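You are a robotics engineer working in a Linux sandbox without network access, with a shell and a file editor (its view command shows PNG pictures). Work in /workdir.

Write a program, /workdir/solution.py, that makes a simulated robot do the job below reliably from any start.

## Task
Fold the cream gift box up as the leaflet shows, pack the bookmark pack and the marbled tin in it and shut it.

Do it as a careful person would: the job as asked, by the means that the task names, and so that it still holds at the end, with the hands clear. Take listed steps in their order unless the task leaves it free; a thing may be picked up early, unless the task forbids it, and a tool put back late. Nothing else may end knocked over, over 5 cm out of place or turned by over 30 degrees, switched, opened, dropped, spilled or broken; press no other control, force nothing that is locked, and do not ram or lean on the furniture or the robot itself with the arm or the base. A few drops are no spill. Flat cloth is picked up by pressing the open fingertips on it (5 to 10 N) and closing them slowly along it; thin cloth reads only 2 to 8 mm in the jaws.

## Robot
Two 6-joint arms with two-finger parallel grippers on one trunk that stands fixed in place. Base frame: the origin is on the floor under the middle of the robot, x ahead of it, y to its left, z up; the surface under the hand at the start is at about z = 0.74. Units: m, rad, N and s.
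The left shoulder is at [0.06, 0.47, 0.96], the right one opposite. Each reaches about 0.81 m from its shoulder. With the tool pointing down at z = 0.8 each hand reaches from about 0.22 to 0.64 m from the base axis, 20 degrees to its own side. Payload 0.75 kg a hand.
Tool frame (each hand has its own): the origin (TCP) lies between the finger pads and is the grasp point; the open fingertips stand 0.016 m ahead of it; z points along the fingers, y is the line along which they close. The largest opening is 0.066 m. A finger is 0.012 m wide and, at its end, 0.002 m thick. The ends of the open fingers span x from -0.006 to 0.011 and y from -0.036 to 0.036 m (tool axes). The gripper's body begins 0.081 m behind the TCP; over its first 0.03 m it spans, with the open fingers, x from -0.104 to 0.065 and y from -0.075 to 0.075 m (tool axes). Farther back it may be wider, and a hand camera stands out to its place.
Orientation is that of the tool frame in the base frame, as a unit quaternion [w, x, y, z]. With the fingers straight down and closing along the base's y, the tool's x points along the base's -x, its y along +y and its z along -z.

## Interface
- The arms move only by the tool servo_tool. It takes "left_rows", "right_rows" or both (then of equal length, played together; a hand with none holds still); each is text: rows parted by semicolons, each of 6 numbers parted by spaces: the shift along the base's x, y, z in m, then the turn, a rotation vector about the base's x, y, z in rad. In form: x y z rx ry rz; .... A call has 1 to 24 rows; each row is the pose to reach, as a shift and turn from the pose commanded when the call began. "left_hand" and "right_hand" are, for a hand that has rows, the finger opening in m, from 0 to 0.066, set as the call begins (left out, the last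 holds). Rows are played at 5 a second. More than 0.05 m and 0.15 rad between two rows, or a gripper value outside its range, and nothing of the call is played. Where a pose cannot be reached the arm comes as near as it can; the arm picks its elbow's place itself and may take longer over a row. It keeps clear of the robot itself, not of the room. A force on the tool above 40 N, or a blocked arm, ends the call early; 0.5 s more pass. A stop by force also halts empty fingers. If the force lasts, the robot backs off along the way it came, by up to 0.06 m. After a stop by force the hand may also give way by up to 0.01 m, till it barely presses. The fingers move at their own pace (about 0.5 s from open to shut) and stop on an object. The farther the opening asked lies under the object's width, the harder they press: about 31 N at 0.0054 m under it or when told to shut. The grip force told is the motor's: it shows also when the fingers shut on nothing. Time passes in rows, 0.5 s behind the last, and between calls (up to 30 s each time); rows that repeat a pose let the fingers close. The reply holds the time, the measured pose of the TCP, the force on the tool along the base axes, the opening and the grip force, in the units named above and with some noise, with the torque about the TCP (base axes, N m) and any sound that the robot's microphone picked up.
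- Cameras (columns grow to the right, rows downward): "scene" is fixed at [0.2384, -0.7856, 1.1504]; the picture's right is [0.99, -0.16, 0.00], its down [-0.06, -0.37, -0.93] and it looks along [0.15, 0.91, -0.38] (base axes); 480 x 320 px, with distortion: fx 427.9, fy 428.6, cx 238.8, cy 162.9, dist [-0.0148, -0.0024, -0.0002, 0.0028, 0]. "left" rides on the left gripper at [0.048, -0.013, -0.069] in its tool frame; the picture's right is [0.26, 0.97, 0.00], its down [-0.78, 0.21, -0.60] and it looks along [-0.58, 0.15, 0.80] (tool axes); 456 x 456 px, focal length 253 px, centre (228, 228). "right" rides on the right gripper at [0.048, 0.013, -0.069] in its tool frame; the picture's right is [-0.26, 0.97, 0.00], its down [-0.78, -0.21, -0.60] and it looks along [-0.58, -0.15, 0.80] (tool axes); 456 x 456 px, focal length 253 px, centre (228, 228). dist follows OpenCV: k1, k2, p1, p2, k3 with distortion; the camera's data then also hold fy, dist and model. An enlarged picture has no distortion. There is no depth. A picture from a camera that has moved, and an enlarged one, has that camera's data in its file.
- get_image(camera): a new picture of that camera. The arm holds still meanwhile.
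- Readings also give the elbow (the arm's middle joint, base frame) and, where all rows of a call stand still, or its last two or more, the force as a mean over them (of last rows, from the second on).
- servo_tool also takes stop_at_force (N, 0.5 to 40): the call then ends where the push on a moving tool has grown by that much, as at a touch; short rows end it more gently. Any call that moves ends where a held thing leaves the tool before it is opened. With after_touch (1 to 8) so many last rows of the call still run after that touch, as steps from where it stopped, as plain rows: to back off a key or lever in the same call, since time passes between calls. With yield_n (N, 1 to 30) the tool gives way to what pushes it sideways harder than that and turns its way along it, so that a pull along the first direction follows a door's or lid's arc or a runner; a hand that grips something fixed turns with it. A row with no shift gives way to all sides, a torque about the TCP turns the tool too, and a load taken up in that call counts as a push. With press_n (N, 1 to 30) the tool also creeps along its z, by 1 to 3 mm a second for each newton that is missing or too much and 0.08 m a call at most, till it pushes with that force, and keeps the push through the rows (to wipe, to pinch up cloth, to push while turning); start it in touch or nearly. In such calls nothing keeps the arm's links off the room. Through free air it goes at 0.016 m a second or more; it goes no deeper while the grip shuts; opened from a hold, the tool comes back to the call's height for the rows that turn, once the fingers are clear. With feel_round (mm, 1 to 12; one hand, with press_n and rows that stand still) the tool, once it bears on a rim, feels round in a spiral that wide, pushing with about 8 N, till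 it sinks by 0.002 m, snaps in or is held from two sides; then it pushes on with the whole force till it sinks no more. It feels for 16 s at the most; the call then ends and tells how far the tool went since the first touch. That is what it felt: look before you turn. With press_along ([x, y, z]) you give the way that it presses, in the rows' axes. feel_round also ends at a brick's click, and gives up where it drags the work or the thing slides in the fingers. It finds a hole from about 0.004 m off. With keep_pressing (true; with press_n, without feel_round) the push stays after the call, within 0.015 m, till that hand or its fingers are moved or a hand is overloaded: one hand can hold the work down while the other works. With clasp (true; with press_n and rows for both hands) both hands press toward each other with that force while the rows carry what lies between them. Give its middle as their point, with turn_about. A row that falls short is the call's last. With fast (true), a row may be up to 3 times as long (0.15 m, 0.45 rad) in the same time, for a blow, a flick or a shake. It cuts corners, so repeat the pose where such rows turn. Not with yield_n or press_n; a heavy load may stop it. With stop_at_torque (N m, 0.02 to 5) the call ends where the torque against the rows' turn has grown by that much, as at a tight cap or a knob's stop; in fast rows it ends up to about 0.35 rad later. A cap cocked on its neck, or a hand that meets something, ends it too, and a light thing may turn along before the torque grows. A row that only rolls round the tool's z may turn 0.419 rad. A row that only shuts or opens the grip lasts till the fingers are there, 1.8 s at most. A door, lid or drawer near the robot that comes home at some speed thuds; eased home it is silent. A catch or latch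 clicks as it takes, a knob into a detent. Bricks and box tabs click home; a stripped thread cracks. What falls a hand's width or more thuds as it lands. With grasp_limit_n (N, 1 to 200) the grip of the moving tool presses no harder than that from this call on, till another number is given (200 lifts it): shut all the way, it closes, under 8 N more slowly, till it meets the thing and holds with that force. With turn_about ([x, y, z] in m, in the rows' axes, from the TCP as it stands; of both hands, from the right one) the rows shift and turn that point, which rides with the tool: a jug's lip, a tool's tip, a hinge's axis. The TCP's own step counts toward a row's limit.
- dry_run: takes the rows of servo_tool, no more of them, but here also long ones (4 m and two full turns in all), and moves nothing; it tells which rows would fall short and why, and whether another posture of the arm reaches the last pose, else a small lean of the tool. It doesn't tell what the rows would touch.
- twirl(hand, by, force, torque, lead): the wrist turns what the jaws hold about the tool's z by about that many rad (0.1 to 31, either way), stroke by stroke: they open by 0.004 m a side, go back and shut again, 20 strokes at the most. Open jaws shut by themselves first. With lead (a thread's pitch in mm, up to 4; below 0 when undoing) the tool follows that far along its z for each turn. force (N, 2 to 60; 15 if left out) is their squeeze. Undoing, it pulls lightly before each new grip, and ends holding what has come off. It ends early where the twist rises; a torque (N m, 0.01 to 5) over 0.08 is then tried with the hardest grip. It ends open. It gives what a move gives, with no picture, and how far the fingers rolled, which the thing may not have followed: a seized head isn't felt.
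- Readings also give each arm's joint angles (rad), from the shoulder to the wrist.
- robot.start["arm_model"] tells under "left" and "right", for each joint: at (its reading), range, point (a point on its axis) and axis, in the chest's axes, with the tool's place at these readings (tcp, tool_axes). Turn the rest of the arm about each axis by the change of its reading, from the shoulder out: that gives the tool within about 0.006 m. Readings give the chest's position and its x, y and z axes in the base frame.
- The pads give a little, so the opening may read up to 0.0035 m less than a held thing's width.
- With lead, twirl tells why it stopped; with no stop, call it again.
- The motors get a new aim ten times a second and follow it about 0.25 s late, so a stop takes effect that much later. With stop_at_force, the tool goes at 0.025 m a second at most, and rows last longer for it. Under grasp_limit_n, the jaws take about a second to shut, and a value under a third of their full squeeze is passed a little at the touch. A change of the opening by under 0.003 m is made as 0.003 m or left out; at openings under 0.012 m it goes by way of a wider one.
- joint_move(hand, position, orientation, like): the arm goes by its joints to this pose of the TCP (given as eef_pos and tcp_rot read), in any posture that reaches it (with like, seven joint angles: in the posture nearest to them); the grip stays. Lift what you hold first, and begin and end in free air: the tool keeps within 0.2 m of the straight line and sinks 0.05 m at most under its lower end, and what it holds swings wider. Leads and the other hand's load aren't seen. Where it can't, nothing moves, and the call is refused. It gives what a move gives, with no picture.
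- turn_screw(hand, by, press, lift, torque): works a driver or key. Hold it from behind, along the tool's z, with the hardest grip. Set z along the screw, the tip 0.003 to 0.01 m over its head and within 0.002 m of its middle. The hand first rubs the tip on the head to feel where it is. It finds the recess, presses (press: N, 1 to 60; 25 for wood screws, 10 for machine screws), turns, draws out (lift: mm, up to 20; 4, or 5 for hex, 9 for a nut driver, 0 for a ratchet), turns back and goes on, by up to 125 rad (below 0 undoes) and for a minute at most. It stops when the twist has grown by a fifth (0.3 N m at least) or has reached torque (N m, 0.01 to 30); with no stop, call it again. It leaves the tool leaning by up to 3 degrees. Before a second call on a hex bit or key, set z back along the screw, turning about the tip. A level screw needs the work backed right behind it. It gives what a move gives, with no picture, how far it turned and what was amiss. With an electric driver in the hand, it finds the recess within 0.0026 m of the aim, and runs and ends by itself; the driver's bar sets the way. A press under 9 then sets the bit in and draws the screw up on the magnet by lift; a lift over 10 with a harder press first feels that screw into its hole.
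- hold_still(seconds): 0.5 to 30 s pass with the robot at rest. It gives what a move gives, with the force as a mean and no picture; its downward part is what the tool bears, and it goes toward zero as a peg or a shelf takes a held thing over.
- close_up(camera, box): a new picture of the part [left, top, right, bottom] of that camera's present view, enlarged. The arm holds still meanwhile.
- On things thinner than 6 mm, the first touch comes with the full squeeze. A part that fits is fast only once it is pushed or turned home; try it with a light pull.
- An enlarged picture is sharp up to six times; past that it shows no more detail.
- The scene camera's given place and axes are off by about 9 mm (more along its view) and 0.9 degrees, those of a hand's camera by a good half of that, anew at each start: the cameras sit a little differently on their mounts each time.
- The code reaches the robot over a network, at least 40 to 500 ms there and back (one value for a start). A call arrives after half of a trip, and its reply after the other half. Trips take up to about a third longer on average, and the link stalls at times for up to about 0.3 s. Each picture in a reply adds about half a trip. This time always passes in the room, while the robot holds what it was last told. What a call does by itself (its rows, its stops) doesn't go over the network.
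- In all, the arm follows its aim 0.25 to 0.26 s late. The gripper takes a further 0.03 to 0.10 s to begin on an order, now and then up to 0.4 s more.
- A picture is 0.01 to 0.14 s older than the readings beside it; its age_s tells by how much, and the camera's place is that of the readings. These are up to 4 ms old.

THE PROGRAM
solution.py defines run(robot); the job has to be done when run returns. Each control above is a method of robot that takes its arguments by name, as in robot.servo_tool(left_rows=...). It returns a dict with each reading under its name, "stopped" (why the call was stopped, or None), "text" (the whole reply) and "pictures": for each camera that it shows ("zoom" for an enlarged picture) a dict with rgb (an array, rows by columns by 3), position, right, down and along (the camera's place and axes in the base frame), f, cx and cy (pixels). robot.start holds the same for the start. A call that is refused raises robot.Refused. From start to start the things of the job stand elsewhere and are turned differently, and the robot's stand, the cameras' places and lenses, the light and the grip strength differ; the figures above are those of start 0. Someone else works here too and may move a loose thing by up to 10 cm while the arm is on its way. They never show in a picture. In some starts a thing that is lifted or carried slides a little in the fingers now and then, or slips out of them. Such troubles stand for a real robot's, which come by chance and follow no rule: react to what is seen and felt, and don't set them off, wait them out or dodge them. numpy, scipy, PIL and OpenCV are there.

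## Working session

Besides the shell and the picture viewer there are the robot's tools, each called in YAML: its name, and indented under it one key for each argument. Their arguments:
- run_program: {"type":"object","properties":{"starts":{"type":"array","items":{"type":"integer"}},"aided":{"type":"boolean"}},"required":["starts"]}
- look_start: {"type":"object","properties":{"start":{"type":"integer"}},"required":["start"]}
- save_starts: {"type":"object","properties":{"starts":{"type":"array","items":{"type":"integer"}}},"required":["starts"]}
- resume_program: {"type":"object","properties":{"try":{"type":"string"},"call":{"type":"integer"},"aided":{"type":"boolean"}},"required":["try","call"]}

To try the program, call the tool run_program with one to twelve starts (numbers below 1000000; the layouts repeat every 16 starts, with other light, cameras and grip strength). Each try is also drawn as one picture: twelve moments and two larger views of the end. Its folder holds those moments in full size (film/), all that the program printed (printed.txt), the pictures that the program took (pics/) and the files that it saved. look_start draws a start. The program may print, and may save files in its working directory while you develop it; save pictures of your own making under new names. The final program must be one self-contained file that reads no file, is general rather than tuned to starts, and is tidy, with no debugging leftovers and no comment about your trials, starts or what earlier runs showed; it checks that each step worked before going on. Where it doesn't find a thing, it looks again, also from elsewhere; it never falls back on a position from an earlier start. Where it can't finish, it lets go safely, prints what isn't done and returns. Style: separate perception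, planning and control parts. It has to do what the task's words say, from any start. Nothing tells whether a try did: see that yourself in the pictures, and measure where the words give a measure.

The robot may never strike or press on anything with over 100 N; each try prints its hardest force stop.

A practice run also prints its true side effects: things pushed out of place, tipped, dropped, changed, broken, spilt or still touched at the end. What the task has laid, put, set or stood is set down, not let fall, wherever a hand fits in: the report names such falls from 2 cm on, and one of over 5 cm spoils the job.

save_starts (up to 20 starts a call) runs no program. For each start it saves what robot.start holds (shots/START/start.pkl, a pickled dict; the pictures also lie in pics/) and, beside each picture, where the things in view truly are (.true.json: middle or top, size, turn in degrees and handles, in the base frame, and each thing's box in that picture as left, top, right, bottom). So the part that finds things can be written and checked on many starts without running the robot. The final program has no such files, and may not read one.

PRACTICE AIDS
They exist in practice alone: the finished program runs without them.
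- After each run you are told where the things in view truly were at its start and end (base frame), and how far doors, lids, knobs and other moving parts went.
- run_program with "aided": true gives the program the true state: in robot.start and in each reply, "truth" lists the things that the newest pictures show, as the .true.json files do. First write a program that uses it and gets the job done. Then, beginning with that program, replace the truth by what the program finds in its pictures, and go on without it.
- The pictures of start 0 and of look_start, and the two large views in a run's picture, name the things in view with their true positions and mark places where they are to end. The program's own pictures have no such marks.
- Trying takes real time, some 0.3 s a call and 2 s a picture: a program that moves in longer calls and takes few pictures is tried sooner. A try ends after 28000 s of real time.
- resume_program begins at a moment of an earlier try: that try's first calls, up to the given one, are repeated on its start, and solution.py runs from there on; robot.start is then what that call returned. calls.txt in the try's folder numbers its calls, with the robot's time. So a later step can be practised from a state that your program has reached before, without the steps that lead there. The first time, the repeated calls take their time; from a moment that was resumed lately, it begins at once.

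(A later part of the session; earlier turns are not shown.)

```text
truly, at the start (base frame, m): cream gift box middle [0.53, 0.281, 0.741], turned -38.0 degrees; bookmark pack middle [0.529, -0.024, 0.749], turned 117.0 degrees; cream gift box inside top [0.531, 0.282, 0.743], turned -38.0 degrees; marbled tin middle [0.366, 0.04, 0.75], turned -156.0 degrees; cream gift box left front ear middle [0.382, 0.279, 0.741], turned to -0.0 degrees (shut 90.0, open 0.0); cream gift box left side middle [0.439, 0.352, 0.741], turned to 0.0 degrees (shut 90.0, open 0.0); cream gift box front wall middle [0.474, 0.21, 0.741], turned to -0.0 degrees (shut 90.0, open 0.0); cream gift box wall top middle [0.457, 0.188, 0.741], turned to -0.0 degrees (shut 90.0, open 0.0); cream gift box inner wall middle [0.441, 0.168, 0.741], turned to 0.0 degrees (shut 90.0, open 0.0); cream gift box left back ear middle [0.494, 0.422, 0.741], turned to 0.0 degrees (shut 90.0, open 0.0); cream gift box back wall middle [0.585, 0.352, 0.741], turned to -0.0 degrees (shut 90.0, open 0.0); cream gift box left lid wing middle [0.557, 0.485, 0.741], turned to 0.0 degrees (shut 90.0, open 0.0); cream gift box right front ear middle [0.563, 0.137, 0.741], turned to -0.0 degrees (shut 90.0, open 0.0); cream gift box right side middle [0.62, 0.21, 0.741], turned to 0.0 degrees (shut 90.0, open 0.0); cream gift box lid middle [0.638, 0.419, 0.741], turned to -0.0 degrees (shut 90.0, open 0.0); cream gift box right back ear middle [0.675, 0.28, 0.741], turned to 0.0 degrees (shut 90.0, open 0.0)
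truly, at the end (base frame, m): cream gift box middle [0.4, -0.021, 0.741], turned -3.0 degrees; bookmark pack middle [0.366, -0.014, 0.752], turned 176.0 degrees; cream gift box inside top [0.4, -0.019, 0.743], turned -3.0 degrees; cream gift box wall top middle [0.396, -0.084, 0.789], turned to 84.6 degrees (shut 90.0, open 0.0); cream gift box front wall middle [0.396, -0.087, 0.765], turned to 89.4 degrees (shut 90.0, open 0.0); cream gift box inner wall middle [0.397, -0.08, 0.766], turned to 94.5 degrees (shut 90.0, open 0.0); cream gift box lid flap middle [0.397, -0.076, 0.77], turned to 87.1 degrees (shut 90.0, open 0.0); cream gift box left back ear middle [0.339, 0.047, 0.765], turned to 89.5 degrees (shut 90.0, open 0.0); cream gift box back wall middle [0.404, 0.047, 0.765], turned to 87.3 degrees (shut 90.0, open 0.0); cream gift box lid middle [0.401, -0.013, 0.789], turned to 92.4 degrees (shut 90.0, open 0.0); cream gift box left lid wing middle [0.313, -0.011, 0.771], turned to 88.4 degrees (shut 90.0, open 0.0); cream gift box left side middle [0.309, -0.015, 0.765], turned to 89.1 degrees (shut 90.0, open 0.0); cream gift box right back ear middle [0.469, 0.039, 0.765], turned to 89.4 degrees (shut 90.0, open 0.0); cream gift box right lid wing middle [0.486, -0.021, 0.771], turned to 96.1 degrees (shut 90.0, open 0.0); cream gift box right side middle [0.492, -0.026, 0.765], turned to 89.1 degrees (shut 90.0, open 0.0)
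truly, parts that move: cream gift box left front ear turns from 90 (shut) to 0 (open) degrees: -0 at the start, -14.4 to 152.3 on the way, 89.6 at the end; cream gift box left side turns from 90 (shut) to 0 (open) degrees: 0 at the start, -0.1 to 141.4 on the way, 89.1 at the end; cream gift box front wall turns from 90 (shut) to 0 (open) degrees: -0 at the start, -0.2 to 91.2 on the way, 89.4 at the end; cream gift box wall top turns from 90 (shut) to 0 (open) degrees: -0 at the start, -0.1 to 98.1 on the way, 84.6 at the end; cream gift box inner wall turns from 90 (shut) to 0 (open) degrees: 0 at the start, -1.1 to 107.2 on the way, 94.5 at the end; cream gift box left back ear turns from 90 (shut) to 0 (open) degrees: 0 at the start, -14.4 to 162.2 on the way, 89.5 at the end; cream gift box back wall turns from 90 (shut) to 0 (open) degrees: -0 at the start, -7 to 90.6 on the way, 87.3 at the end; cream gift box left lid wing turns from 90 (shut) to 0 (open) degrees: 0 at the start, 0 to 162 on the way, 88.4 at the end
0 things @0-47 t90 [524.8 278.9 -38.1] 
Trouble: the tin cannot be made out @78
1 room @47-117 t223 [524.8 278.9 -38.1] 
2 ready @117-176 t336 [388.8 130.4  -5.1] 
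3 up @176-274 t510 [379.7 133.6  -3.8] ns=83 fs=85 ffe=-4 fbe=-4
4 wall @274-286 t532 [378.7 139.7  -4.6] ri=7 ns=83 fs=85 ffe=-4 fbe=-4
5 in @286-328 t620 [377.7 143.2  -4.6] ri=7 ns=84 nbe=92 fs=84 ffe=-4 fbe=89
6 in @328-369 t706 [391.5   1.8  -4.1] ri=7 ns=82 nfe=85 nbe=91 fs=84 ffe=83 fbe=88
7 wall @369-414 t807 [390.1   2.9  -4.1] fr=90 ri=80 in=99 ns=89 nfe=90 nbe=91 fs=89 ffe=90 fbe=88
8 up @414-543 t1047 [392.1 -22.1  -3.5] fr=90 ri=80 in=99 fl=60 nfe=90 nbe=90 nw=96 fs=89 fbe=88 fw=97
9 wall @543-559 t1080 [395.1 -22.   -3.4] fr=90 ri=80 in=99 fl=56 ns=89 nfe=90 nbe=90 nw=88 fs=89 ffe=90 fbe=89
10 pack @559-583 t1124 [395.9 -21.3  -3.5] fr=90 ri=80 in=99 ba=37 fl=56 ns=89 nfe=90 nbe=90 nw=88 ffe=90 fbe=89
11 tin @583-603 t1156 [395.8 -21.9  -3.3] fr=90 ri=80 in=99 ba=37 fl=56 nfe=90 nw=88 fs=89 ffe=90 fbe=89 fw=97
12 box @603-634 t1214 [397.3 -19.5  -3.7] fr=89 ri=85 in=94 ba=87 li=92 fl=87 ns=89 nfe=90 nbe=90 nw=88 ffe=90 fw=96

start 153: the program ran to its end; ended at 885 s after 530 calls; force stops 0; side effects: none; picture: runs/099_start153/film.png
truly, at the start (base frame, m): cream gift box middle [0.414, 0.031, 0.741], turned -13.0 degrees; bookmark pack middle [0.54, -0.27, 0.749], turned -121.0 degrees; cream gift box inside top [0.415, 0.032, 0.743], turned -13.0 degrees; marbled tin middle [0.329, -0.308, 0.75], turned -54.0 degrees; cream gift box left side middle [0.302, 0.056, 0.741], turned to 0.0 degrees (shut 90.0, open 0.0); cream gift box left front ear middle [0.282, -0.034, 0.741], turned to -0.0 degrees (shut 90.0, open 0.0); cream gift box front wall middle [0.394, -0.057, 0.741], turned to -0.0 degrees (shut 90.0, open 0.0); cream gift box left back ear middle [0.323, 0.144, 0.741], turned to 0.0 degrees (shut 90.0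, open 0.0); cream gift box back wall middle [0.435, 0.118, 0.741], turned to -0.0 degrees (shut 90.0, open 0.0); cream gift box wall top middle [0.388, -0.084, 0.741], turned to -0.0 degrees (shut 90.0, open 0.0); cream gift box inner wall middle [0.382, -0.109, 0.741], turned to 0.0 degrees (shut 90.0, open 0.0); cream gift box right side middle [0.527, 0.005, 0.741], turned to 0.0 degrees (shut 90.0, open 0.0); cream gift box left lid wing middle [0.353, 0.228, 0.741], turned to 0.0 degrees (shut 90.0, open 0.0); cream gift box lid middle [0.454, 0.201, 0.741], turned to -0.0 degrees (shut 90.0, open 0.0); cream gift box right front ear middle [0.506, -0.085, 0.741], turned to -0.0 degrees (shut 90.0, open 0.0); cream gift box right back ear middle [0.547, 0.092, 0.741], turned to 0.0 degrees (shut 90.0, open 0.0)
truly, at the end (base frame, m): cream gift box middle [0.37, -0.016, 0.741], turned -12.0 degrees; bookmark pack middle [0.339, -0.01, 0.752], turned -11.0 degrees; cream gift box inside top [0.371, -0.014, 0.743], turned -12.0 degrees; marbled tin middle [0.405, -0.021, 0.753], turned -6.0 degrees; cream gift box wall top middle [0.357, -0.078, 0.789], turned to 82.2 degrees (shut 90.0, open 0.0); cream gift box front wall middle [0.356, -0.081, 0.765], turned to 89.4 degrees (shut 90.0, open 0.0); cream gift box lid flap middle [0.358, -0.07, 0.771], turned to 87.6 degrees (shut 90.0, open 0.0); cream gift box inner wall middle [0.358, -0.074, 0.766], turned to 96.8 degrees (shut 90.0, open 0.0); cream gift box right front ear middle [0.418, -0.091, 0.765], turned to 89.6 degrees (shut 90.0, open 0.0); cream gift box left front ear middle [0.296, -0.064, 0.765], turned to 89.6 degrees (shut 90.0, open 0.0); cream gift box left back ear middle [0.32, 0.06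, 0.765], turned to 89.5 degrees (shut 90.0, open 0.0); cream gift box back wall middle [0.385, 0.05, 0.765], turned to 87.2 degrees (shut 90.0, open 0.0); cream gift box lid middle [0.372, -0.009, 0.789], turned to 91.9 degrees (shut 90.0, open 0.0); cream gift box right lid wing middle [0.455, -0.03, 0.772], turned to 95.1 degrees (shut 90.0, open 0.0); cream gift box right side middle [0.46, -0.035, 0.765], turned to 89.1 degrees (shut 90.0, open 0.0); cream gift box left lid wing middle [0.286, 0.007, 0.772], turned to 88.8 degrees (shut 90.0, open 0.0)
truly, parts that move: cream gift box left side turns from 90 (shut) to 0 (open) degrees: 0 at the start, 0 to 146.5 on the way, 89.1 at the end; cream gift box left front ear turns from 90 (shut) to 0 (open) degrees: -0 at the start, -27.9 to 153.6 on the way, 89.6 at the end; cream gift box front wall turns from 90 (shut) to 0 (open) degrees: -0 at the start, -1 to 90.6 on the way, 89.4 at the end; cream gift box left back ear turns from 90 (shut) to 0 (open) degrees: 0 at the start, -27.9 to 161.8 on the way, 89.5 at the end; cream gift box back wall turns from 90 (shut) to 0 (open) degrees: -0 at the start, -9.2 to 90.5 on the way, 87.2 at the end; cream gift box wall top turns from 90 (shut) to 0 (open) degrees: -0 at the start, -0 to 98.3 on the way, 82.2 at the end; cream gift box inner wall turns from 90 (shut) to 0 (open) degrees: 0 at the start, -1.4 to 108.4 on the way, 96.8 at the end; cream gift box right side turns from 90 (shut) to 0 (open) degrees: 0 at the start, 0 to 145.5 on the way, 89.1 at the end
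0 things @0-47 t77 [411.6  24.  -13.8] 
1 room @47-47 t77 [411.6  24.  -13.8] 
2 ready @47-80 t140 [383.1 112.3 -16.3] 
3 up @80-188 t300 [374.4 149.9  -4.4] ns=85 nfe=-13 nbe=-13 fs=85 ffe=-11 fbe=-11
4 wall @188-200 t317 [372.2 153.2  -4.6] ri=8 ns=85 nfe=-13 nbe=-13 fs=85 ffe=-11 fbe=-11
5 in @200-231 t381 [370.5 157.5  -3.9] ri=8 ns=86 nbe=91 fs=86 ffe=-11 fbe=89
STOP 264 row 11 (right hand): the arm was blocked; 
Trouble: stopped in row 11 (right hand): the arm was blocked; the commanded pose is now the measured one @264
6 in @231-295 t494 [371.   -4.6 -11.4] ri=8 ns=86 nfe=85 nbe=90 fs=85 ffe=83 fbe=88
7 wall @295-336 t570 [371.2  -3.  -11.4] fr=90 ri=81 in=98 ns=89 nfe=90 nbe=90 fs=89 ffe=90 fbe=88
8 up @336-428 t720 [363.6 -23.7 -13.3] fr=90 ri=81 in=98 fl=45 nfe=90 nbe=89 nw=96 ffe=90 fbe=88 fw=97
9 wall @428-444 t749 [365.  -24.7 -12.8] fr=90 ri=81 in=98 fl=44 ns=89 nfe=90 nbe=89 nw=89 fs=89 ffe=90 fbe=89
10 pack @444-466 t784 [365.8 -23.4 -13.1] fr=90 ri=81 in=98 ba=38 fl=44 ns=89 nfe=90 nbe=89 nw=89 ffe=90 fbe=89
Trouble: the tin has moved @475
11 tin @466-497 t827 [365.4 -22.2 -13. ] fr=90 ri=81 in=98 ba=38 fl=44 nfe=90 nw=89 fs=89 ffe=90 fbe=89 fw=97
12 box @497-528 t876 [366.2 -19.8 -13.2] fr=89 ri=82 in=97 ba=87 li=92 fl=88 ns=89 nfe=90 nbe=90 nw=89 ffe=90 fw=95

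start 154: the program ran to its end; ended at 962 s after 615 calls; force stops 0; side effects: none; picture: runs/099_start154/film.png
truly, at the start (base frame, m): cream gift box middle [0.504, 0.131, 0.741], turned 164.0 degrees; bookmark pack middle [0.597, -0.312, 0.749], turned -127.0 degrees; cream gift box inside top [0.504, 0.129, 0.743], turned 164.0 degrees; marbled tin middle [0.619, -0.211, 0.75], turned 50.0 degrees; cream gift box right back ear middle [0.369, 0.077, 0.741], turned to 0.0 degrees (shut 90.0, open 0.0); cream gift box right lid wing middle [0.354, -0.011, 0.741], turned to 0.0 degrees (shut 90.0, open 0.0); cream gift box right side middle [0.394, 0.163, 0.741], turned to 0.0 degrees (shut 90.0, open 0.0); cream gift box back wall middle [0.479, 0.044, 0.741], turned to -0.0 degrees (shut 90.0, open 0.0); cream gift box lid middle [0.456, -0.037, 0.741], turned to -0.0 degrees (shut 90.0, open 0.0); cream gift box right front ear middle [0.42, 0.252, 0.741], turned to -0.0 degrees (shut 90.0, open 0.0); cream gift box lid flap middle [0.433, -0.115, 0.741], turned to 0.0 degrees (shut 90.0, open 0.0); cream gift box front wall middle [0.53, 0.218, 0.741], turned to -0.0 degrees (shut 90.0, open 0.0); cream gift box wall top middle [0.537, 0.243, 0.741], turned to -0.0 degrees (shut 90.0, open 0.0); cream gift box left lid wing middle [0.555, -0.069, 0.741], turned to 0.0 degrees (shut 90.0, open 0.0); cream gift box left back ear middle [0.59, 0.013, 0.741], turned to 0.0 degrees (shut 90.0, open 0.0); cream gift box inner wall middle [0.544, 0.269, 0.741], turned to 0.0 degrees (shut 90.0, open 0.0)
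truly, at the end (base frame, m): cream gift box middle [0.433, -0.012, 0.741], turned 1.0 degrees; bookmark pack middle [0.399, -0.011, 0.752], turned -179.0 degrees; cream gift box inside top [0.433, -0.011, 0.743], turned 1.0 degrees; marbled tin middle [0.466, -0.011, 0.753], turned 96.0 degrees; cream gift box wall top middle [0.434, -0.076, 0.789], turned to 84.5 degrees (shut 90.0, open 0.0); cream gift box front wall middle [0.434, -0.079, 0.765], turned to 89.4 degrees (shut 90.0, open 0.0); cream gift box inner wall middle [0.434, -0.072, 0.766], turned to 94.6 degrees (shut 90.0, open 0.0); cream gift box left back ear middle [0.366, 0.049, 0.765], turned to 89.4 degrees (shut 90.0, open 0.0); cream gift box lid flap middle [0.434, -0.068, 0.77], turned to 87.1 degrees (shut 90.0, open 0.0); cream gift box back wall middle [0.431, 0.055, 0.765], turned to 87.3 degrees (shut 90.0, open 0.0); cream gift box right front ear middle [0.497, -0.074, 0.765], turned to 89.6 degrees (shut 90.0, open 0.0); cream gift box left lid wing middle [0.345, -0.01, 0.771], turned to 89.7 degrees (shut 90.0, open 0.0); cream gift box left side middle [0.341, -0.015, 0.765], turned to 89.1 degrees (shut 90.0, open 0.0); cream gift box lid middle [0.432, -0.005, 0.789], turned to 92.4 degrees (shut 90.0, open 0.0); cream gift box right back ear middle [0.496, 0.053, 0.765], turned to 89.4 degrees (shut 90.0, open 0.0); cream gift box right lid wing middle [0.518, -0.006, 0.771], turned to 95.1 degrees (shut 90.0, open 0.0)
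truly, parts that move: cream gift box right back ear turns from 90 (shut) to 0 (open) degrees: 0 at the start, -15.8 to 157.8 on the way, 89.4 at the end; cream gift box right lid wing turns from 90 (shut) to 0 (open) degrees: 0 at the start, 0 to 163.6 on the way, 95.1 at the end; cream gift box right side turns from 90 (shut) to 0 (open) degrees: 0 at the start, 0 to 142.2 on the way, 89.1 at the end; cream gift box back wall turns from 90 (shut) to 0 (open) degrees: -0 at the start, -8.7 to 90.5 on the way, 87.3 at the end; cream gift box lid turns from 90 (shut) to 0 (open) degrees: -0 at the start, -0.3 to 92.4 on the way, 92.4 at the end; cream gift box right front ear turns from 90 (shut) to 0 (open) degrees: -0 at the start, -15.8 to 149.5 on the way, 89.6 at the end; cream gift box lid flap turns from 90 (shut) to 0 (open) degrees: 0 at the start, 0 to 107.8 on the way, 87.1 at the end; cream gift box front wall turns from 90 (shut) to 0 (open) degrees: -0 at the start, -2.3 to 91.1 on the way, 89.4 at the end
Trouble: the blank does not show @18
0 things @0-65 t108 [497.2 130.8 163.8] 
1 room @65-65 t108 [497.2 130.8 163.8] 
2 ready @65-151 t248 [434.5 160.9   1.2] 
3 up @151-279 t423 [414.5 176.7   2.8] ns=84 nfe=-12 nbe=-12 fs=83 ffe=-3 fbe=-3
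4 wall @279-291 t441 [412.2 178.9   2.7] ri=7 ns=84 nfe=-12 nbe=-12 fs=83 ffe=-3 fbe=-3
5 in @291-331 t515 [427.3  40.1   2.4] ri=7 ns=85 nbe=90 fs=84 ffe=-3 fbe=89
6 in @331-372 t585 [427.1 -26.7   2.5] ri=7 ns=84 nfe=84 nbe=90 fs=83 ffe=82 fbe=89
7 wall @372-411 t654 [425.3 -25.7   2.4] fr=90 ri=79 in=100 ns=89 nfe=90 nbe=88 fs=89 ffe=90 fbe=89
8 up @411-510 t800 [424.  -14.5   1.4] fr=90 ri=79 fl=50 ns=89 nfe=90 nbe=88 nw=95 fs=89 fbe=88 fw=97
9 wall @510-526 t829 [425.1 -14.    1.8] fr=90 ri=79 in=100 fl=49 ns=89 nfe=90 nbe=89 nw=90 fs=89 ffe=90 fbe=89
10 pack @526-548 t861 [425.6 -14.3   1.8] fr=90 ri=79 in=100 ba=38 fl=49 ns=89 nfe=90 nbe=89 nw=90 ffe=90 fbe=89
Trouble: the tin has moved @560
11 tin @548-582 t908 [425.7 -13.9   1.9] fr=90 ri=79 in=100 ba=38 fl=49 nbe=89 nw=90 fs=89 ffe=90 fbe=89 fw=96
12 box @582-613 t954 [424.  -12.3   1.4] fr=89 ri=84 in=95 ba=87 li=92 fl=87 ns=89 nfe=90 nbe=89 nw=90 ffe=90 fw=95

start 155: the program ran to its end; ended at 1068 s after 502 calls; force stops 0; side effects: none; picture: runs/099_start155/film.png
truly, at the start (base frame, m): cream gift box middle [0.447, 0.014, 0.741], turned -18.0 degrees; bookmark pack middle [0.624, -0.247, 0.749], turned -49.0 degrees; cream gift box inside top [0.448, 0.015, 0.743], turned -18.0 degrees; marbled tin middle [0.427, -0.264, 0.75], turned 122.0 degrees; cream gift box left side middle [0.338, 0.049, 0.741], turned to 0.0 degrees (shut 90.0, open 0.0); cream gift box left back ear middle [0.366, 0.135, 0.741], turned to 0.0 degrees (shut 90.0, open 0.0); cream gift box left front ear middle [0.309, -0.038, 0.741], turned to -0.0 degrees (shut 90.0, open 0.0); cream gift box inner wall middle [0.403, -0.123, 0.741], turned to 0.0 degrees (shut 90.0, open 0.0); cream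 gift box wall top middle [0.411, -0.098, 0.741], turned to -0.0 degrees (shut 90.0, open 0.0); cream gift box front wall middle [0.419, -0.072, 0.741], turned to -0.0 degrees (shut 90.0, open 0.0); cream gift box left lid wing middle [0.403, 0.215, 0.741], turned to 0.0 degrees (shut 90.0, open 0.0); cream gift box back wall middle [0.475, 0.1, 0.741], turned to -0.0 degrees (shut 90.0, open 0.0); cream gift box right front ear middle [0.528, -0.11, 0.741], turned to -0.0 degrees (shut 90.0, open 0.0); cream gift box lid middle [0.501, 0.18, 0.741], turned to -0.0 degrees (shut 90.0, open 0.0); cream gift box right side middle [0.557, -0.022, 0.741], turned to 0.0 degrees (shut 90.0, open 0.0); cream gift box lid flap middle [0.526, 0.257, 0.741], turned to 0.0 degrees (shut 90.0, open 0.0)
truly, at the end (base frame, m): cream gift box middle [0.375, -0.023, 0.741], turned -1.0 degrees; bookmark pack middle [0.341, -0.021, 0.752], turned -1.0 degrees; cream gift box inside top [0.375, -0.021, 0.743], turned -1.0 degrees; cream gift box wall top middle [0.374, -0.086, 0.789], turned to 83.5 degrees (shut 90.0, open 0.0); cream gift box front wall middle [0.374, -0.089, 0.765], turned to 89.4 degrees (shut 90.0, open 0.0); cream gift box inner wall middle [0.374, -0.082, 0.766], turned to 95.6 degrees (shut 90.0, open 0.0); cream gift box lid flap middle [0.374, -0.078, 0.764], turned to 84.7 degrees (shut 90.0, open 0.0); cream gift box left back ear middle [0.311, 0.042, 0.765], turned to 89.7 degrees (shut 90.0, open 0.0); cream gift box back wall middle [0.376, 0.045, 0.765], turned to 87.5 degrees (shut 90.0, open 0.0); cream gift box lid middle [0.375, -0.016, 0.786], turned to 94.9 degrees (shut 90.0, open 0.0); cream gift box right back ear middle [0.441, 0.04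, 0.765], turned to 89.7 degrees (shut 90.0, open 0.0); cream gift box left side middle [0.283, -0.021, 0.765], turned to 89.6 degrees (shut 90.0, open 0.0); cream gift box left lid wing middle [0.288, -0.016, 0.768], turned to 89.2 degrees (shut 90.0, open 0.0); cream gift box right lid wing middle [0.46, -0.019, 0.768], turned to 95.5 degrees (shut 90.0, open 0.0); cream gift box right side middle [0.467, -0.024, 0.765], turned to 89.6 degrees (shut 90.0, open 0.0)
truly, parts that move: cream gift box left side turns from 90 (shut) to 0 (open) degrees: 0 at the start, 0 to 146 on the way, 89.6 at the end; cream gift box left back ear turns from 90 (shut) to 0 (open) degrees: 0 at the start, -27.6 to 162.6 on the way, 89.7 at the end; cream gift box left front ear turns from 90 (shut) to 0 (open) degrees: -0 at the start, -27.6 to 151 on the way, 89.6 at the end; cream gift box inner wall turns from 90 (shut) to 0 (open) degrees: 0 at the start, -1 to 108.9 on the way, 95.6 at the end; cream gift box wall top turns from 90 (shut) to 0 (open) degrees: -0 at the start, -0.2 to 98.3 on the way, 83.5 at the end; cream gift box front wall turns from 90 (shut) to 0 (open) degrees: -0 at the start, -1.5 to 90.9 on the way, 89.4 at the end; cream gift box left lid wing turns from 90 (shut) to 0 (open) degrees: 0 at the start, 0 to 162.4 on the way, 89.2 at the end; cream gift box back wall turns from 90 (shut) to 0 (open) degrees: -0 at the start, -8.4 to 90.5 on the way, 87.5 at the end
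0 things @0-47 t98 [449.6  16.6 -18.2] 
1 room @47-47 t98 [449.6  16.6 -18.2] 
2 ready @47-84 t183 [400.  131.3  -1. ] 
3 up @84-176 t361 [388.2 135.6   1.6] ns=85 nfe=-13 nbe=-13 fs=86 ffe=-9 fbe=-9
4 wall @176-188 t384 [387.  141.8   1.2] ri=8 ns=85 nfe=-13 nbe=-13 fs=85 ffe=-9 fbe=-9
5 in @188-219 t462 [383.5 146.2   1.8] ri=8 ns=83 nbe=92 fs=83 ffe=-9 fbe=89
6 in @219-262 t557 [386.3   0.6  -0. ] ri=8 ns=87 nfe=83 nbe=91 fs=84 ffe=84 fbe=89
7 wall @262-303 t649 [386.1   3.8  -0.2] fr=90 ri=80 in=99 ns=89 nfe=90 nbe=89 fs=89 ffe=90 fbe=89
8 up @303-386 t818 [375.9 -19.8  -0.8] fr=90 ri=80 in=99 fl=45 ns=89 nfe=90 nbe=89 nw=96 fbe=88 fw=97
9 wall @386-402 t855 [377.4 -19.5  -0.5] fr=90 ri=80 in=99 fl=44 ns=89 nfe=90 nbe=89 nw=89 fs=89 ffe=90 fbe=89
10 pack @402-424 t896 [377.3 -18.5  -0.4] fr=90 ri=80 in=99 ba=39 fl=44 ns=89 nfe=90 nbe=89 nw=89 ffe=90 fbe=89
Trouble: the tin is not in the hand @433
11 tin @424-458 t964 [377.2 -19.1  -0.2] fr=90 ri=80 in=99 ba=39 fl=44 nfe=90 nw=89 fs=89 ffe=90 fbe=89 fw=97
12 box @458-500 t1058 [377.2 -18.9  -1. ] fr=89 ri=84 in=96 ba=88 li=95 fl=85 ns=90 nfe=90 nw=89 fs=90 ffe=90 fw=96

start 156: the program ran to its end; ended at 803 s after 517 calls; force stops 0; side effects: none; picture: runs/099_start156/film.png
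truly, at the start (base frame, m): cream gift box middle [0.387, 0.029, 0.741], turned 2.0 degrees; bookmark pack middle [0.295, -0.261, 0.749], turned -161.0 degrees; cream gift box inside top [0.387, 0.031, 0.743], turned 2.0 degrees; marbled tin middle [0.39, -0.251, 0.75], turned 44.0 degrees; cream gift box inner wall middle [0.391, -0.115, 0.741], turned to 0.0 degrees (shut 90.0, open 0.0); cream gift box wall top middle [0.39, -0.088, 0.741], turned to -0.0 degrees (shut 90.0, open 0.0); cream gift box front wall middle [0.389, -0.061, 0.741], turned to -0.0 degrees (shut 90.0, open 0.0); cream gift box left front ear middle [0.274, -0.067, 0.741], turned to -0.0 degrees (shut 90.0, open 0.0); cream gift box left side middle [0.272, 0.026, 0.741], turned to 0.0 degrees (shut 90.0, open 0.0); cream gift box left back ear middle [0.269, 0.115, 0.741], turned to 0.0 degrees (shut 90.0, open 0.0); cream gift box right front ear middle [0.504, -0.06, 0.741], turned to -0.0 degrees (shut 90.0, open 0.0); cream gift box back wall middle [0.384, 0.119, 0.741], turned to -0.0 degrees (shut 90.0, open 0.0); cream gift box left lid wing middle [0.277, 0.204, 0.741], turned to 0.0 degrees (shut 90.0, open 0.0); cream gift box lid middle [0.382, 0.204, 0.741], turned to -0.0 degrees (shut 90.0, open 0.0); cream gift box right side middle [0.502, 0.032, 0.741], turned to 0.0 degrees (shut 90.0, open 0.0); cream gift box right back ear middle [0.499, 0.122, 0.741], turned to 0.0 degrees (shut 90.0, open 0.0)
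truly, at the end (base frame, m): cream gift box middle [0.384, -0.016, 0.741], turned -1.0 degrees; bookmark pack middle [0.349, -0.015, 0.752], turned 179.0 degrees; cream gift box inside top [0.384, -0.014, 0.743], turned -1.0 degrees; cream gift box wall top middle [0.383, -0.08, 0.789], turned to 84.4 degrees (shut 90.0, open 0.0); cream gift box front wall middle [0.383, -0.083, 0.765], turned to 89.4 degrees (shut 90.0, open 0.0); cream gift box inner wall middle [0.383, -0.076, 0.766], turned to 94.8 degrees (shut 90.0, open 0.0); cream gift box lid flap middle [0.383, -0.071, 0.764], turned to 84.6 degrees (shut 90.0, open 0.0); cream gift box left back ear middle [0.321, 0.049, 0.765], turned to 89.7 degrees (shut 90.0, open 0.0); cream gift box back wall middle [0.386, 0.051, 0.765], turned to 87.5 degrees (shut 90.0, open 0.0); cream gift box right front ear middle [0.445, -0.081, 0.765], turned to 89.6 degrees (shut 90.0, open 0.0); cream gift box right back ear middle [0.451, 0.046, 0.765], turned to 89.7 degrees (shut 90.0, open 0.0); cream gift box lid middle [0.384, -0.009, 0.786], turned to 95.0 degrees (shut 90.0, open 0.0); cream gift box left side middle [0.293, -0.014, 0.765], turned to 89.6 degrees (shut 90.0, open 0.0); cream gift box left lid wing middle [0.297, -0.009, 0.768], turned to 89.2 degrees (shut 90.0, open 0.0); cream gift box right lid wing middle [0.47, -0.013, 0.768], turned to 93.3 degrees (shut 90.0, open 0.0); cream gift box right side middle [0.476, -0.018, 0.765], turned to 89.6 degrees (shut 90.0, open 0.0)
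truly, parts that move: cream gift box inner wall turns from 90 (shut) to 0 (open) degrees: 0 at the start, -1.3 to 108.1 on the way, 94.8 at the end; cream gift box wall top turns from 90 (shut) to 0 (open) degrees: -0 at the start, -0 to 98.3 on the way, 84.4 at the end; cream gift box front wall turns from 90 (shut) to 0 (open) degrees: -0 at the start, -0.2 to 91.2 on the way, 89.4 at the end; cream gift box left front ear turns from 90 (shut) to 0 (open) degrees: -0 at the start, -14.4 to 153.4 on the way, 89.6 at the end; cream gift box left side turns from 90 (shut) to 0 (open) degrees: 0 at the start, 0 to 141.4 on the way, 89.6 at the end; cream gift box left back ear turns from 90 (shut) to 0 (open) degrees: 0 at the start, -14.4 to 162.6 on the way, 89.7 at the end; cream gift box right front ear turns from 90 (shut) to 0 (open) degrees: -0 at the start, -21.1 to 149.2 on the way, 89.6 at the end; cream gift box back wall turns from 90 (shut) to 0 (open) degrees: -0 at the start, -10.1 to 90.5 on the way, 87.5 at the end
0 things @0-48 t72 [385.9  30.9   2.1] 
1 room @48-48 t72 [385.9  30.9   2.1] 
2 ready @48-82 t135 [390.5 121.2   1.5] 
3 up @82-182 t274 [380. 124.   2.] ns=82 fs=85 ffe=-7 fbe=-7
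4 wall @182-203 t301 [389.  137.9   1.6] ri=8 ns=82 fs=84 ffe=-7 fbe=-7
5 in @203-235 t360 [389.8 138.3   1.6] ri=8 ns=83 nbe=91 fs=83 ffe=-7 fbe=88
6 in @235-278 t433 [386.4   0.8  -0.9] ri=8 ns=82 nfe=83 nbe=90 fs=84 ffe=83 fbe=87
7 wall @278-317 t503 [384.9   2.6  -0.7] fr=90 ri=80 in=100 ns=89 nfe=90 nbe=85 fs=89 ffe=90 fbe=87
8 up @317-415 t650 [382.1 -14.6  -0.5] fr=90 ri=80 in=100 fl=56 nfe=90 nbe=85 nw=95 fs=89 fbe=87 fw=95
9 wall @415-431 t678 [385.3 -14.9  -0.3] fr=90 ri=80 in=100 fl=55 ns=89 nfe=90 nbe=89 nw=89 fs=89 ffe=90 fbe=88
10 pack @431-453 t707 [385.9 -13.7  -0.2] fr=90 ri=80 in=100 ba=37 fl=55 ns=89 nfe=90 nbe=89 nw=89 ffe=90 fbe=88
11 tin @453-476 t733 [386.3 -12.4  -0.5] fr=90 ri=80 in=100 ba=37 fl=55 ns=89 nfe=90 nbe=89 nw=89 ffe=90 fw=95
12 box @476-515 t794 [384.5 -12.6  -0.8] fr=89 ri=84 in=95 ba=88 li=95 fl=85 ns=90 nfe=90 nw=89 fs=90 ffe=90 fw=93

start 157: the program ran to its end; ended at 992 s after 531 calls; force stops 0; side effects: none; picture: runs/099_start157/film.png
truly, at the start (base frame, m): cream gift box middle [0.53, 0.281, 0.741], turned -38.0 degrees; bookmark pack middle [0.529, -0.024, 0.749], turned 117.0 degrees; cream gift box inside top [0.531, 0.282, 0.743], turned -38.0 degrees; marbled tin middle [0.366, 0.04, 0.75], turned -156.0 degrees; cream gift box left side middle [0.439, 0.352, 0.741], turned to 0.0 degrees (shut 90.0, open 0.0); cream gift box left back ear middle [0.494, 0.422, 0.741], turned to 0.0 degrees (shut 90.0, open 0.0); cream gift box left front ear middle [0.382, 0.279, 0.741], turned to -0.0 degrees (shut 90.0, open 0.0); cream gift box back wall middle [0.585, 0.352, 0.741], turned to -0.0 degrees (shut 90.0, open 0.0); cream gift box front wall middle [0.474, 0.21, 0.741], turned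 to -0.0 degrees (shut 90.0, open 0.0); cream gift box wall top middle [0.457, 0.188, 0.741], turned to -0.0 degrees (shut 90.0, open 0.0); cream gift box inner wall middle [0.441, 0.168, 0.741], turned to 0.0 degrees (shut 90.0, open 0.0); cream gift box left lid wing middle [0.557, 0.485, 0.741], turned to 0.0 degrees (shut 90.0, open 0.0); cream gift box lid middle [0.638, 0.419, 0.741], turned to -0.0 degrees (shut 90.0, open 0.0); cream gift box right side middle [0.62, 0.21, 0.741], turned to 0.0 degrees (shut 90.0, open 0.0); cream gift box right back ear middle [0.675, 0.28, 0.741], turned to 0.0 degrees (shut 90.0, open 0.0); cream gift box right front ear middle [0.563, 0.137, 0.741], turned to -0.0 degrees (shut 90.0, open 0.0)
truly, at the end (base frame, m): cream gift box middle [0.376, -0.021, 0.741], turned -6.0 degrees; bookmark pack middle [0.344, -0.015, 0.752], turned 174.0 degrees; cream gift box inside top [0.376, -0.019, 0.743], turned -6.0 degrees; cream gift box wall top middle [0.37, -0.084, 0.789], turned to 88.6 degrees (shut 90.0, open 0.0); cream gift box front wall middle [0.37, -0.088, 0.765], turned to 89.4 degrees (shut 90.0, open 0.0); cream gift box inner wall middle [0.37, -0.081, 0.766], turned to 90.5 degrees (shut 90.0, open 0.0); cream gift box lid flap middle [0.371, -0.076, 0.769], turned to 86.6 degrees (shut 90.0, open 0.0); cream gift box right front ear middle [0.432, -0.091, 0.765], turned to 89.6 degrees (shut 90.0, open 0.0); cream gift box left back ear middle [0.318, 0.049, 0.765], turned to 89.4 degrees (shut 90.0, open 0.0); cream gift box back wall middle [0.383, 0.046, 0.765], turned to 87.3 degrees (shut 90.0, open 0.0); cream gift box lid middle [0.377, -0.014, 0.788], turned to 93.0 degrees (shut 90.0, open 0.0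); cream gift box left lid wing middle [0.29, -0.008, 0.771], turned to 88.9 degrees (shut 90.0, open 0.0); cream gift box right back ear middle [0.448, 0.035, 0.765], turned to 89.4 degrees (shut 90.0, open 0.0); cream gift box left side middle [0.285, -0.012, 0.765], turned to 89.2 degrees (shut 90.0, open 0.0); cream gift box right lid wing middle [0.462, -0.025, 0.771], turned to 94.4 degrees (shut 90.0, open 0.0); cream gift box right side middle [0.468, -0.03, 0.765], turned to 89.2 degrees (shut 90.0, open 0.0)
truly, parts that move: cream gift box left side turns from 90 (shut) to 0 (open) degrees: 0 at the start, -0.1 to 146.6 on the way, 89.2 at the end; cream gift box left back ear turns from 90 (shut) to 0 (open) degrees: 0 at the start, -27.9 to 161.3 on the way, 89.4 at the end; cream gift box left front ear turns from 90 (shut) to 0 (open) degrees: -0 at the start, -27.9 to 152.8 on the way, 89.6 at the end; cream gift box back wall turns from 90 (shut) to 0 (open) degrees: -0 at the start, -7.6 to 90.6 on the way, 87.3 at the end; cream gift box front wall turns from 90 (shut) to 0 (open) degrees: -0 at the start, -0.2 to 90.8 on the way, 89.4 at the end; cream gift box wall top turns from 90 (shut) to 0 (open) degrees: -0 at the start, -0.1 to 98.1 on the way, 88.6 at the end; cream gift box inner wall turns from 90 (shut) to 0 (open) degrees: 0 at the start, -1.3 to 108.2 on the way, 90.5 at the end; cream gift box left lid wing turns from 90 (shut) to 0 (open) degrees: 0 at the start, 0 to 161.6 on the way, 88.9 at the end
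0 things @0-47 t86 [524.9 278.7 -38.2] 
1 room @47-69 t132 [524.9 278.7 -38.2] 
2 ready @69-128 t242 [389.3 131.5  -3.9] 
3 up @128-224 t405 [386.3 135.5  -3.2] ns=85 nfe=-13 nbe=-13 fs=86 ffe=-12 fbe=-12
4 wall @224-236 t426 [383.8 138.8  -3.6] ri=8 ns=85 nfe=-13 nbe=-13 fs=86 ffe=-12 fbe=-12
5 in @236-268 t498 [384.1 143.1  -3.9] ri=8 ns=86 nbe=92 fs=85 ffe=-12 fbe=89
6 in @268-310 t582 [386.5  -4.3  -4.5] ri=8 ns=86 nfe=84 nbe=91 fs=83 ffe=84 fbe=88
7 wall @310-350 t665 [384.6  -3.3  -4.6] fr=90 ri=80 in=99 ns=89 nfe=90 nbe=91 fs=89 ffe=90 fbe=88
8 up @350-433 t814 [368.5 -23.2  -5.9] fr=90 ri=80 in=99 fl=50 nfe=90 nbe=91 nw=96 ffe=90 fbe=88 fw=96
9 wall @433-449 t847 [371.5 -23.8  -5.5] fr=90 ri=80 in=99 fl=49 ns=89 nfe=90 nbe=91 nw=89 fs=89 ffe=90 fbe=89
10 pack @449-473 t888 [372.1 -23.   -5.6] fr=90 ri=80 in=99 ba=40 fl=49 ns=89 nfe=90 nbe=91 nw=89 fbe=89 fw=96
11 tin @473-498 t927 [372.2 -22.8  -5.5] fr=90 ri=80 in=99 fl=49 nfe=90 nbe=91 nw=89 fs=89 ffe=90 fbe=89 fw=96
12 box @498-529 t983 [372.6 -20.6  -6.1] fr=89 ri=89 in=90 ba=87 li=93 fl=87 ns=89 nfe=90 nbe=89 nw=89 ffe=90 fw=94

start 158: the program ran to its end; ended at 885 s after 539 calls; force stops 0; side effects: none; picture: runs/099_start158/film.png
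truly, at the start (base frame, m): cream gift box middle [0.401, 0.061, 0.741], turned 3.0 degrees; bookmark pack middle [0.429, -0.28, 0.749], turned 19.0 degrees; cream gift box inside top [0.401, 0.063, 0.743], turned 3.0 degrees; marbled tin middle [0.334, -0.26, 0.75], turned -5.0 degrees; cream gift box left side middle [0.286, 0.054, 0.741], turned to 0.0 degrees (shut 90.0, open 0.0); cream gift box left back ear middle [0.281, 0.144, 0.741], turned to 0.0 degrees (shut 90.0, open 0.0); cream gift box back wall middle [0.396, 0.151, 0.741], turned to -0.0 degrees (shut 90.0, open 0.0); cream gift box left front ear middle [0.292, -0.038, 0.741], turned to -0.0 degrees (shut 90.0, open 0.0); cream gift box front wall middle [0.406, -0.029, 0.741], turned to -0.0 degrees (shut 90.0, open 0.0); cream gift box wall top middle [0.408, -0.056, 0.741], turned to -0.0 degrees (shut 90.0, open 0.0); cream gift box left lid wing middle [0.287, 0.233, 0.741], turned to 0.0 degrees (shut 90.0, open 0.0); cream gift box inner wall middle [0.41, -0.082, 0.741], turned to 0.0 degrees (shut 90.0, open 0.0); cream gift box lid middle [0.391, 0.236, 0.741], turned to -0.0 degrees (shut 90.0, open 0.0); cream gift box right side middle [0.516, 0.068, 0.741], turned to 0.0 degrees (shut 90.0, open 0.0); cream gift box right back ear middle [0.511, 0.157, 0.741], turned to 0.0 degrees (shut 90.0, open 0.0); cream gift box right front ear middle [0.521, -0.025, 0.741], turned to -0.0 degrees (shut 90.0, open 0.0)
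truly, at the end (base frame, m): cream gift box middle [0.379, -0.015, 0.741], turned -1.0 degrees; cream gift box inside top [0.379, -0.014, 0.743], turned -1.0 degrees; cream gift box wall top middle [0.379, -0.079, 0.789], turned to 84.2 degrees (shut 90.0, open 0.0); cream gift box left front ear middle [0.316, -0.078, 0.765], turned to 89.6 degrees (shut 90.0, open 0.0); cream gift box front wall middle [0.379, -0.082, 0.765], turned to 89.4 degrees (shut 90.0, open 0.0); cream gift box inner wall middle [0.379, -0.075, 0.766], turned to 94.9 degrees (shut 90.0, open 0.0); cream gift box lid flap middle [0.379, -0.071, 0.764], turned to 84.6 degrees (shut 90.0, open 0.0); cream gift box left back ear middle [0.315, 0.049, 0.765], turned to 89.4 degrees (shut 90.0, open 0.0); cream gift box back wall middle [0.38, 0.052, 0.765], turned to 87.5 degrees (shut 90.0, open 0.0); cream gift box lid middle [0.379, -0.008, 0.786], turned to 95.1 degrees (shut 90.0, open 0.0); cream gift box right back ear middle [0.445, 0.047, 0.765], turned to 89.4 degrees (shut 90.0, open 0.0); cream gift box left side middle [0.288, -0.014, 0.765], turned to 89.7 degrees (shut 90.0, open 0.0); cream gift box left lid wing middle [0.292, -0.009, 0.768], turned to 90.1 degrees (shut 90.0, open 0.0); cream gift box right lid wing middle [0.465, -0.011, 0.768], turned to 93.4 degrees (shut 90.0, open 0.0); cream gift box right side middle [0.471, -0.016, 0.765], turned to 89.7 degrees (shut 90.0, open 0.0)
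truly, parts that move: cream gift box left side turns from 90 (shut) to 0 (open) degrees: 0 at the start, 0 to 146.8 on the way, 89.7 at the end; cream gift box left back ear turns from 90 (shut) to 0 (open) degrees: 0 at the start, -28 to 161.4 on the way, 89.4 at the end; cream gift box back wall turns from 90 (shut) to 0 (open) degrees: -0 at the start, -8.5 to 90.5 on the way, 87.5 at the end; cream gift box left front ear turns from 90 (shut) to 0 (open) degrees: -0 at the start, -28.1 to 152.1 on the way, 89.6 at the end; cream gift box front wall turns from 90 (shut) to 0 (open) degrees: -0 at the start, -0.5 to 91.4 on the way, 89.4 at the end; cream gift box wall top turns from 90 (shut) to 0 (open) degrees: -0 at the start, -0 to 98.5 on the way, 84.2 at the end; cream gift box left lid wing turns from 90 (shut) to 0 (open) degrees: 0 at the start, 0 to 159.3 on the way, 90.1 at the end; cream gift box inner wall turns from 90 (shut) to 0 (open) degrees: 0 at the start, -0.7 to 108.9 on the way, 94.9 at the end
0 things @0-47 t74 [407.5  58.9   2.9] 
1 room @47-47 t74 [407.5  58.9   2.9] 
2 ready @47-81 t140 [396.  123.9   3.2] 
3 up @81-180 t285 [396.7 126.6   3.5] ns=85 nfe=-13 nbe=-13 fs=84 ffe=-5 fbe=-5
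4 wall @180-224 t345 [387.  147.2   2.7] ri=6 ns=85 nfe=-13 nbe=-13 fs=83 ffe=-5 fbe=-5
5 in @224-255 t408 [390.5 147.7   2.6] ri=6 ns=84 nbe=90 fs=84 ffe=-5 fbe=89
6 in @255-297 t486 [382.1  -9.   -0.7] ri=6 in=2 ns=82 nfe=84 nbe=89 fs=84 ffe=82 fbe=88
7 wall @297-336 t559 [382.6  -7.2   0.3] fr=90 ri=79 in=100 ns=89 nfe=90 nbe=84 fs=89 ffe=90 fbe=88
8 up @336-440 t728 [384.7 -18.4  -0.2] fr=90 ri=79 in=100 fl=55 ns=89 nfe=90 nbe=84 nw=94 fbe=88 fw=94
9 wall @440-456 t757 [385.4 -19.2  -0.1] fr=90 ri=79 in=100 fl=54 ns=89 nfe=90 nbe=89 nw=90 fs=89 ffe=90 fbe=89
10 pack @456-478 t787 [385.  -17.2   0.1] fr=90 ri=79 in=100 ba=37 fl=54 ns=89 nfe=90 nbe=89 nw=90 ffe=90 fbe=89
11 tin @478-498 t813 [385.3 -17.8   0. ] fr=90 ri=79 in=100 ba=37 fl=54 nfe=90 nw=90 fs=89 ffe=90 fbe=89 fw=94
12 box @498-537 t877 [384.9 -16.1  -0.8] fr=89 ri=84 in=95 ba=88 li=95 fl=85 ns=90 nfe=90 nw=90 fs=90 ffe=90 fw=93

start 159: the program ran to its end; ended at 898 s after 585 calls; force stops 3, the hardest at 40 N; side effects: none; picture: runs/099_start159/film.png
truly, at the start (base frame, m): cream gift box middle [0.318, -0.036, 0.741], turned -26.0 degrees; bookmark pack middle [0.537, -0.243, 0.749], turned -124.0 degrees; cream gift box inside top [0.319, -0.034, 0.743], turned -26.0 degrees; marbled tin middle [0.398, -0.278, 0.75], turned -24.0 degrees; cream gift box back wall middle [0.357, 0.046, 0.741], turned to -0.0 degrees (shut 90.0, open 0.0); cream gift box lid middle [0.394, 0.122, 0.741], turned to -0.0 degrees (shut 90.0, open 0.0); cream gift box left back ear middle [0.254, 0.095, 0.741], turned to 0.0 degrees (shut 90.0, open 0.0); cream gift box right back ear middle [0.461, -0.005, 0.741], turned to 0.0 degrees (shut 90.0, open 0.0); cream gift box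 left side middle [0.214, 0.014, 0.741], turned to 0.0 degrees (shut 90.0, open 0.0); cream gift box right side middle [0.422, -0.086, 0.741], turned to 0.0 degrees (shut 90.0, open 0.0); cream gift box left lid wing middle [0.301, 0.17, 0.741], turned to 0.0 degrees (shut 90.0, open 0.0); cream gift box right lid wing middle [0.49, 0.079, 0.741], turned to 0.0 degrees (shut 90.0, open 0.0); cream gift box front wall middle [0.279, -0.117, 0.741], turned to -0.0 degrees (shut 90.0, open 0.0); cream gift box lid flap middle [0.429, 0.195, 0.741], turned to 0.0 degrees (shut 90.0, open 0.0); cream gift box wall top middle [0.267, -0.141, 0.741], turned to -0.0 degrees (shut 90.0, open 0.0); cream gift box right front ear middle [0.382, -0.169, 0.741], turned to -0.0 degrees (shut 90.0, open 0.0)
truly, at the end (base frame, m): cream gift box middle [0.365, -0.014, 0.741], turned -4.0 degrees; bookmark pack middle [0.33, -0.009, 0.752], turned -5.0 degrees; cream gift box inside top [0.365, -0.012, 0.743], turned -4.0 degrees; marbled tin middle [0.397, -0.013, 0.753], turned 5.0 degrees; cream gift box wall top middle [0.361, -0.077, 0.789], turned to 80.8 degrees (shut 90.0, open 0.0); cream gift box front wall middle [0.36, -0.08, 0.765], turned to 89.5 degrees (shut 90.0, open 0.0); cream gift box inner wall middle [0.361, -0.073, 0.766], turned to 98.2 degrees (shut 90.0, open 0.0); cream gift box lid flap middle [0.361, -0.069, 0.764], turned to 84.8 degrees (shut 90.0, open 0.0); cream gift box right front ear middle [0.423, -0.082, 0.765], turned to 89.6 degrees (shut 90.0, open 0.0); cream gift box left back ear middle [0.305, 0.054, 0.765], turned to 89.8 degrees (shut 90.0, open 0.0); cream gift box back wall middle [0.37, 0.054, 0.765], turned to 87.5 degrees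 (shut 90.0, open 0.0); cream gift box right back ear middle [0.435, 0.044, 0.765], turned to 89.7 degrees (shut 90.0, open 0.0); cream gift box lid middle [0.366, -0.007, 0.786], turned to 94.8 degrees (shut 90.0, open 0.0); cream gift box left side middle [0.274, -0.007, 0.765], turned to 89.6 degrees (shut 90.0, open 0.0); cream gift box left lid wing middle [0.279, -0.002, 0.768], turned to 88.9 degrees (shut 90.0, open 0.0); cream gift box right side middle [0.457, -0.021, 0.765], turned to 89.6 degrees (shut 90.0, open 0.0)
truly, parts that move: cream gift box back wall turns from 90 (shut) to 0 (open) degrees: -0 at the start, -9.6 to 90.5 on the way, 87.5 at the end; cream gift box lid turns from 90 (shut) to 0 (open) degrees: -0 at the start, -0.2 to 94.8 on the way, 94.8 at the end; cream gift box left back ear turns from 90 (shut) to 0 (open) degrees: 0 at the start, -20.5 to 161.3 on the way, 89.8 at the end; cream gift box right back ear turns from 90 (shut) to 0 (open) degrees: 0 at the start, -27.9 to 158.8 on the way, 89.7 at the end; cream gift box left side turns from 90 (shut) to 0 (open) degrees: 0 at the start, 0 to 143.4 on the way, 89.6 at the end; cream gift box right side turns from 90 (shut) to 0 (open) degrees: 0 at the start, 0 to 146.6 on the way, 89.6 at the end; cream gift box left lid wing turns from 90 (shut) to 0 (open) degrees: 0 at the start, 0 to 162.9 on the way, 88.9 at the end; cream gift box right lid wing turns from 90 (shut) to 0 (open) degrees: 0 at the start, 0 to 160.4 on the way, 94 at the end
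0 things @0-48 t71 [318.5 -32.8 -25.7] 
1 room @48-48 t71 [318.5 -32.8 -25.7] 
STOP 57 row 5 (right hand):  40 N (the readings are from after the stop); 
Trouble: stopped in row 5 (right hand): the force on the tool passed its limit at 40 N (the readings are from after the stop); the commanded pose is now the measured one @57
Trouble: the box has moved @70
STOP 82 row 3 (right hand):  40 N (the readings are from after the stop); 
Trouble: stopped in row 3 (right hand): the force on the tool passed its limit at 40 N (the readings are from after the stop); the commanded pose is now the measured one @82
STOP 99 row 6 (right hand):  40 N (the readings are from after the stop); 
Trouble: stopped in row 6 (right hand): the force on the tool passed its limit at 40 N (the readings are from after the stop); the commanded pose is now the measured one @99
Trouble: the box has moved @115
2 ready @48-148 t221 [382.4 109.4 -13.4] 
3 up @148-261 t372 [383.2 124.6 -14.5] ns=83 nfe=-7 nbe=-7 fs=86 ffe=-12 fbe=-12
4 wall @261-273 t389 [383.  125.6 -14.8] ri=7 ns=83 nfe=-7 nbe=-7 fs=86 ffe=-12 fbe=-12
5 in @273-306 t450 [382.7 128.1 -15.1] ri=7 ns=84 nbe=90 fs=85 ffe=-12 fbe=88
6 in @306-352 t531 [377.8   4.1  -3.3] ri=6 ns=84 nfe=83 nbe=90 fs=84 ffe=82 fbe=88
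7 wall @352-391 t602 [379.3   6.6  -2.9] fr=90 ri=79 in=100 ns=89 nfe=90 nbe=87 fs=89 ffe=90 fbe=88
8 up @391-483 t742 [365.6 -10.5  -3.5] fr=90 ri=79 in=100 fl=47 ns=89 nbe=87 nw=96 fs=89 fbe=88 fw=95
9 wall @483-499 t770 [368.2 -10.6  -3.3] fr=90 ri=79 in=100 ba=36 fl=46 ns=89 nbe=89 nw=89 fs=89 ffe=90 fbe=88
10 pack @499-521 t802 [369.4  -9.7  -3.4] fr=90 ri=79 in=100 ba=36 fl=46 ns=89 nbe=89 nw=89 ffe=90 fbe=88 fw=95
11 tin @521-544 t828 [369.   -8.3  -3.4] fr=90 ri=79 in=100 ba=36 fl=46 ns=89 nbe=89 nw=89 fs=89 ffe=90 fw=95
12 box @544-583 t890 [366.2 -11.   -4.3] fr=90 ri=81 in=98 ba=88 li=95 fl=85 ns=90 nw=89 fs=90 ffe=90 fbe=90 fw=94
```

```bash
cd /workdir && cp tmp/solution_098.py solution.py
```

```text
(no output)
```

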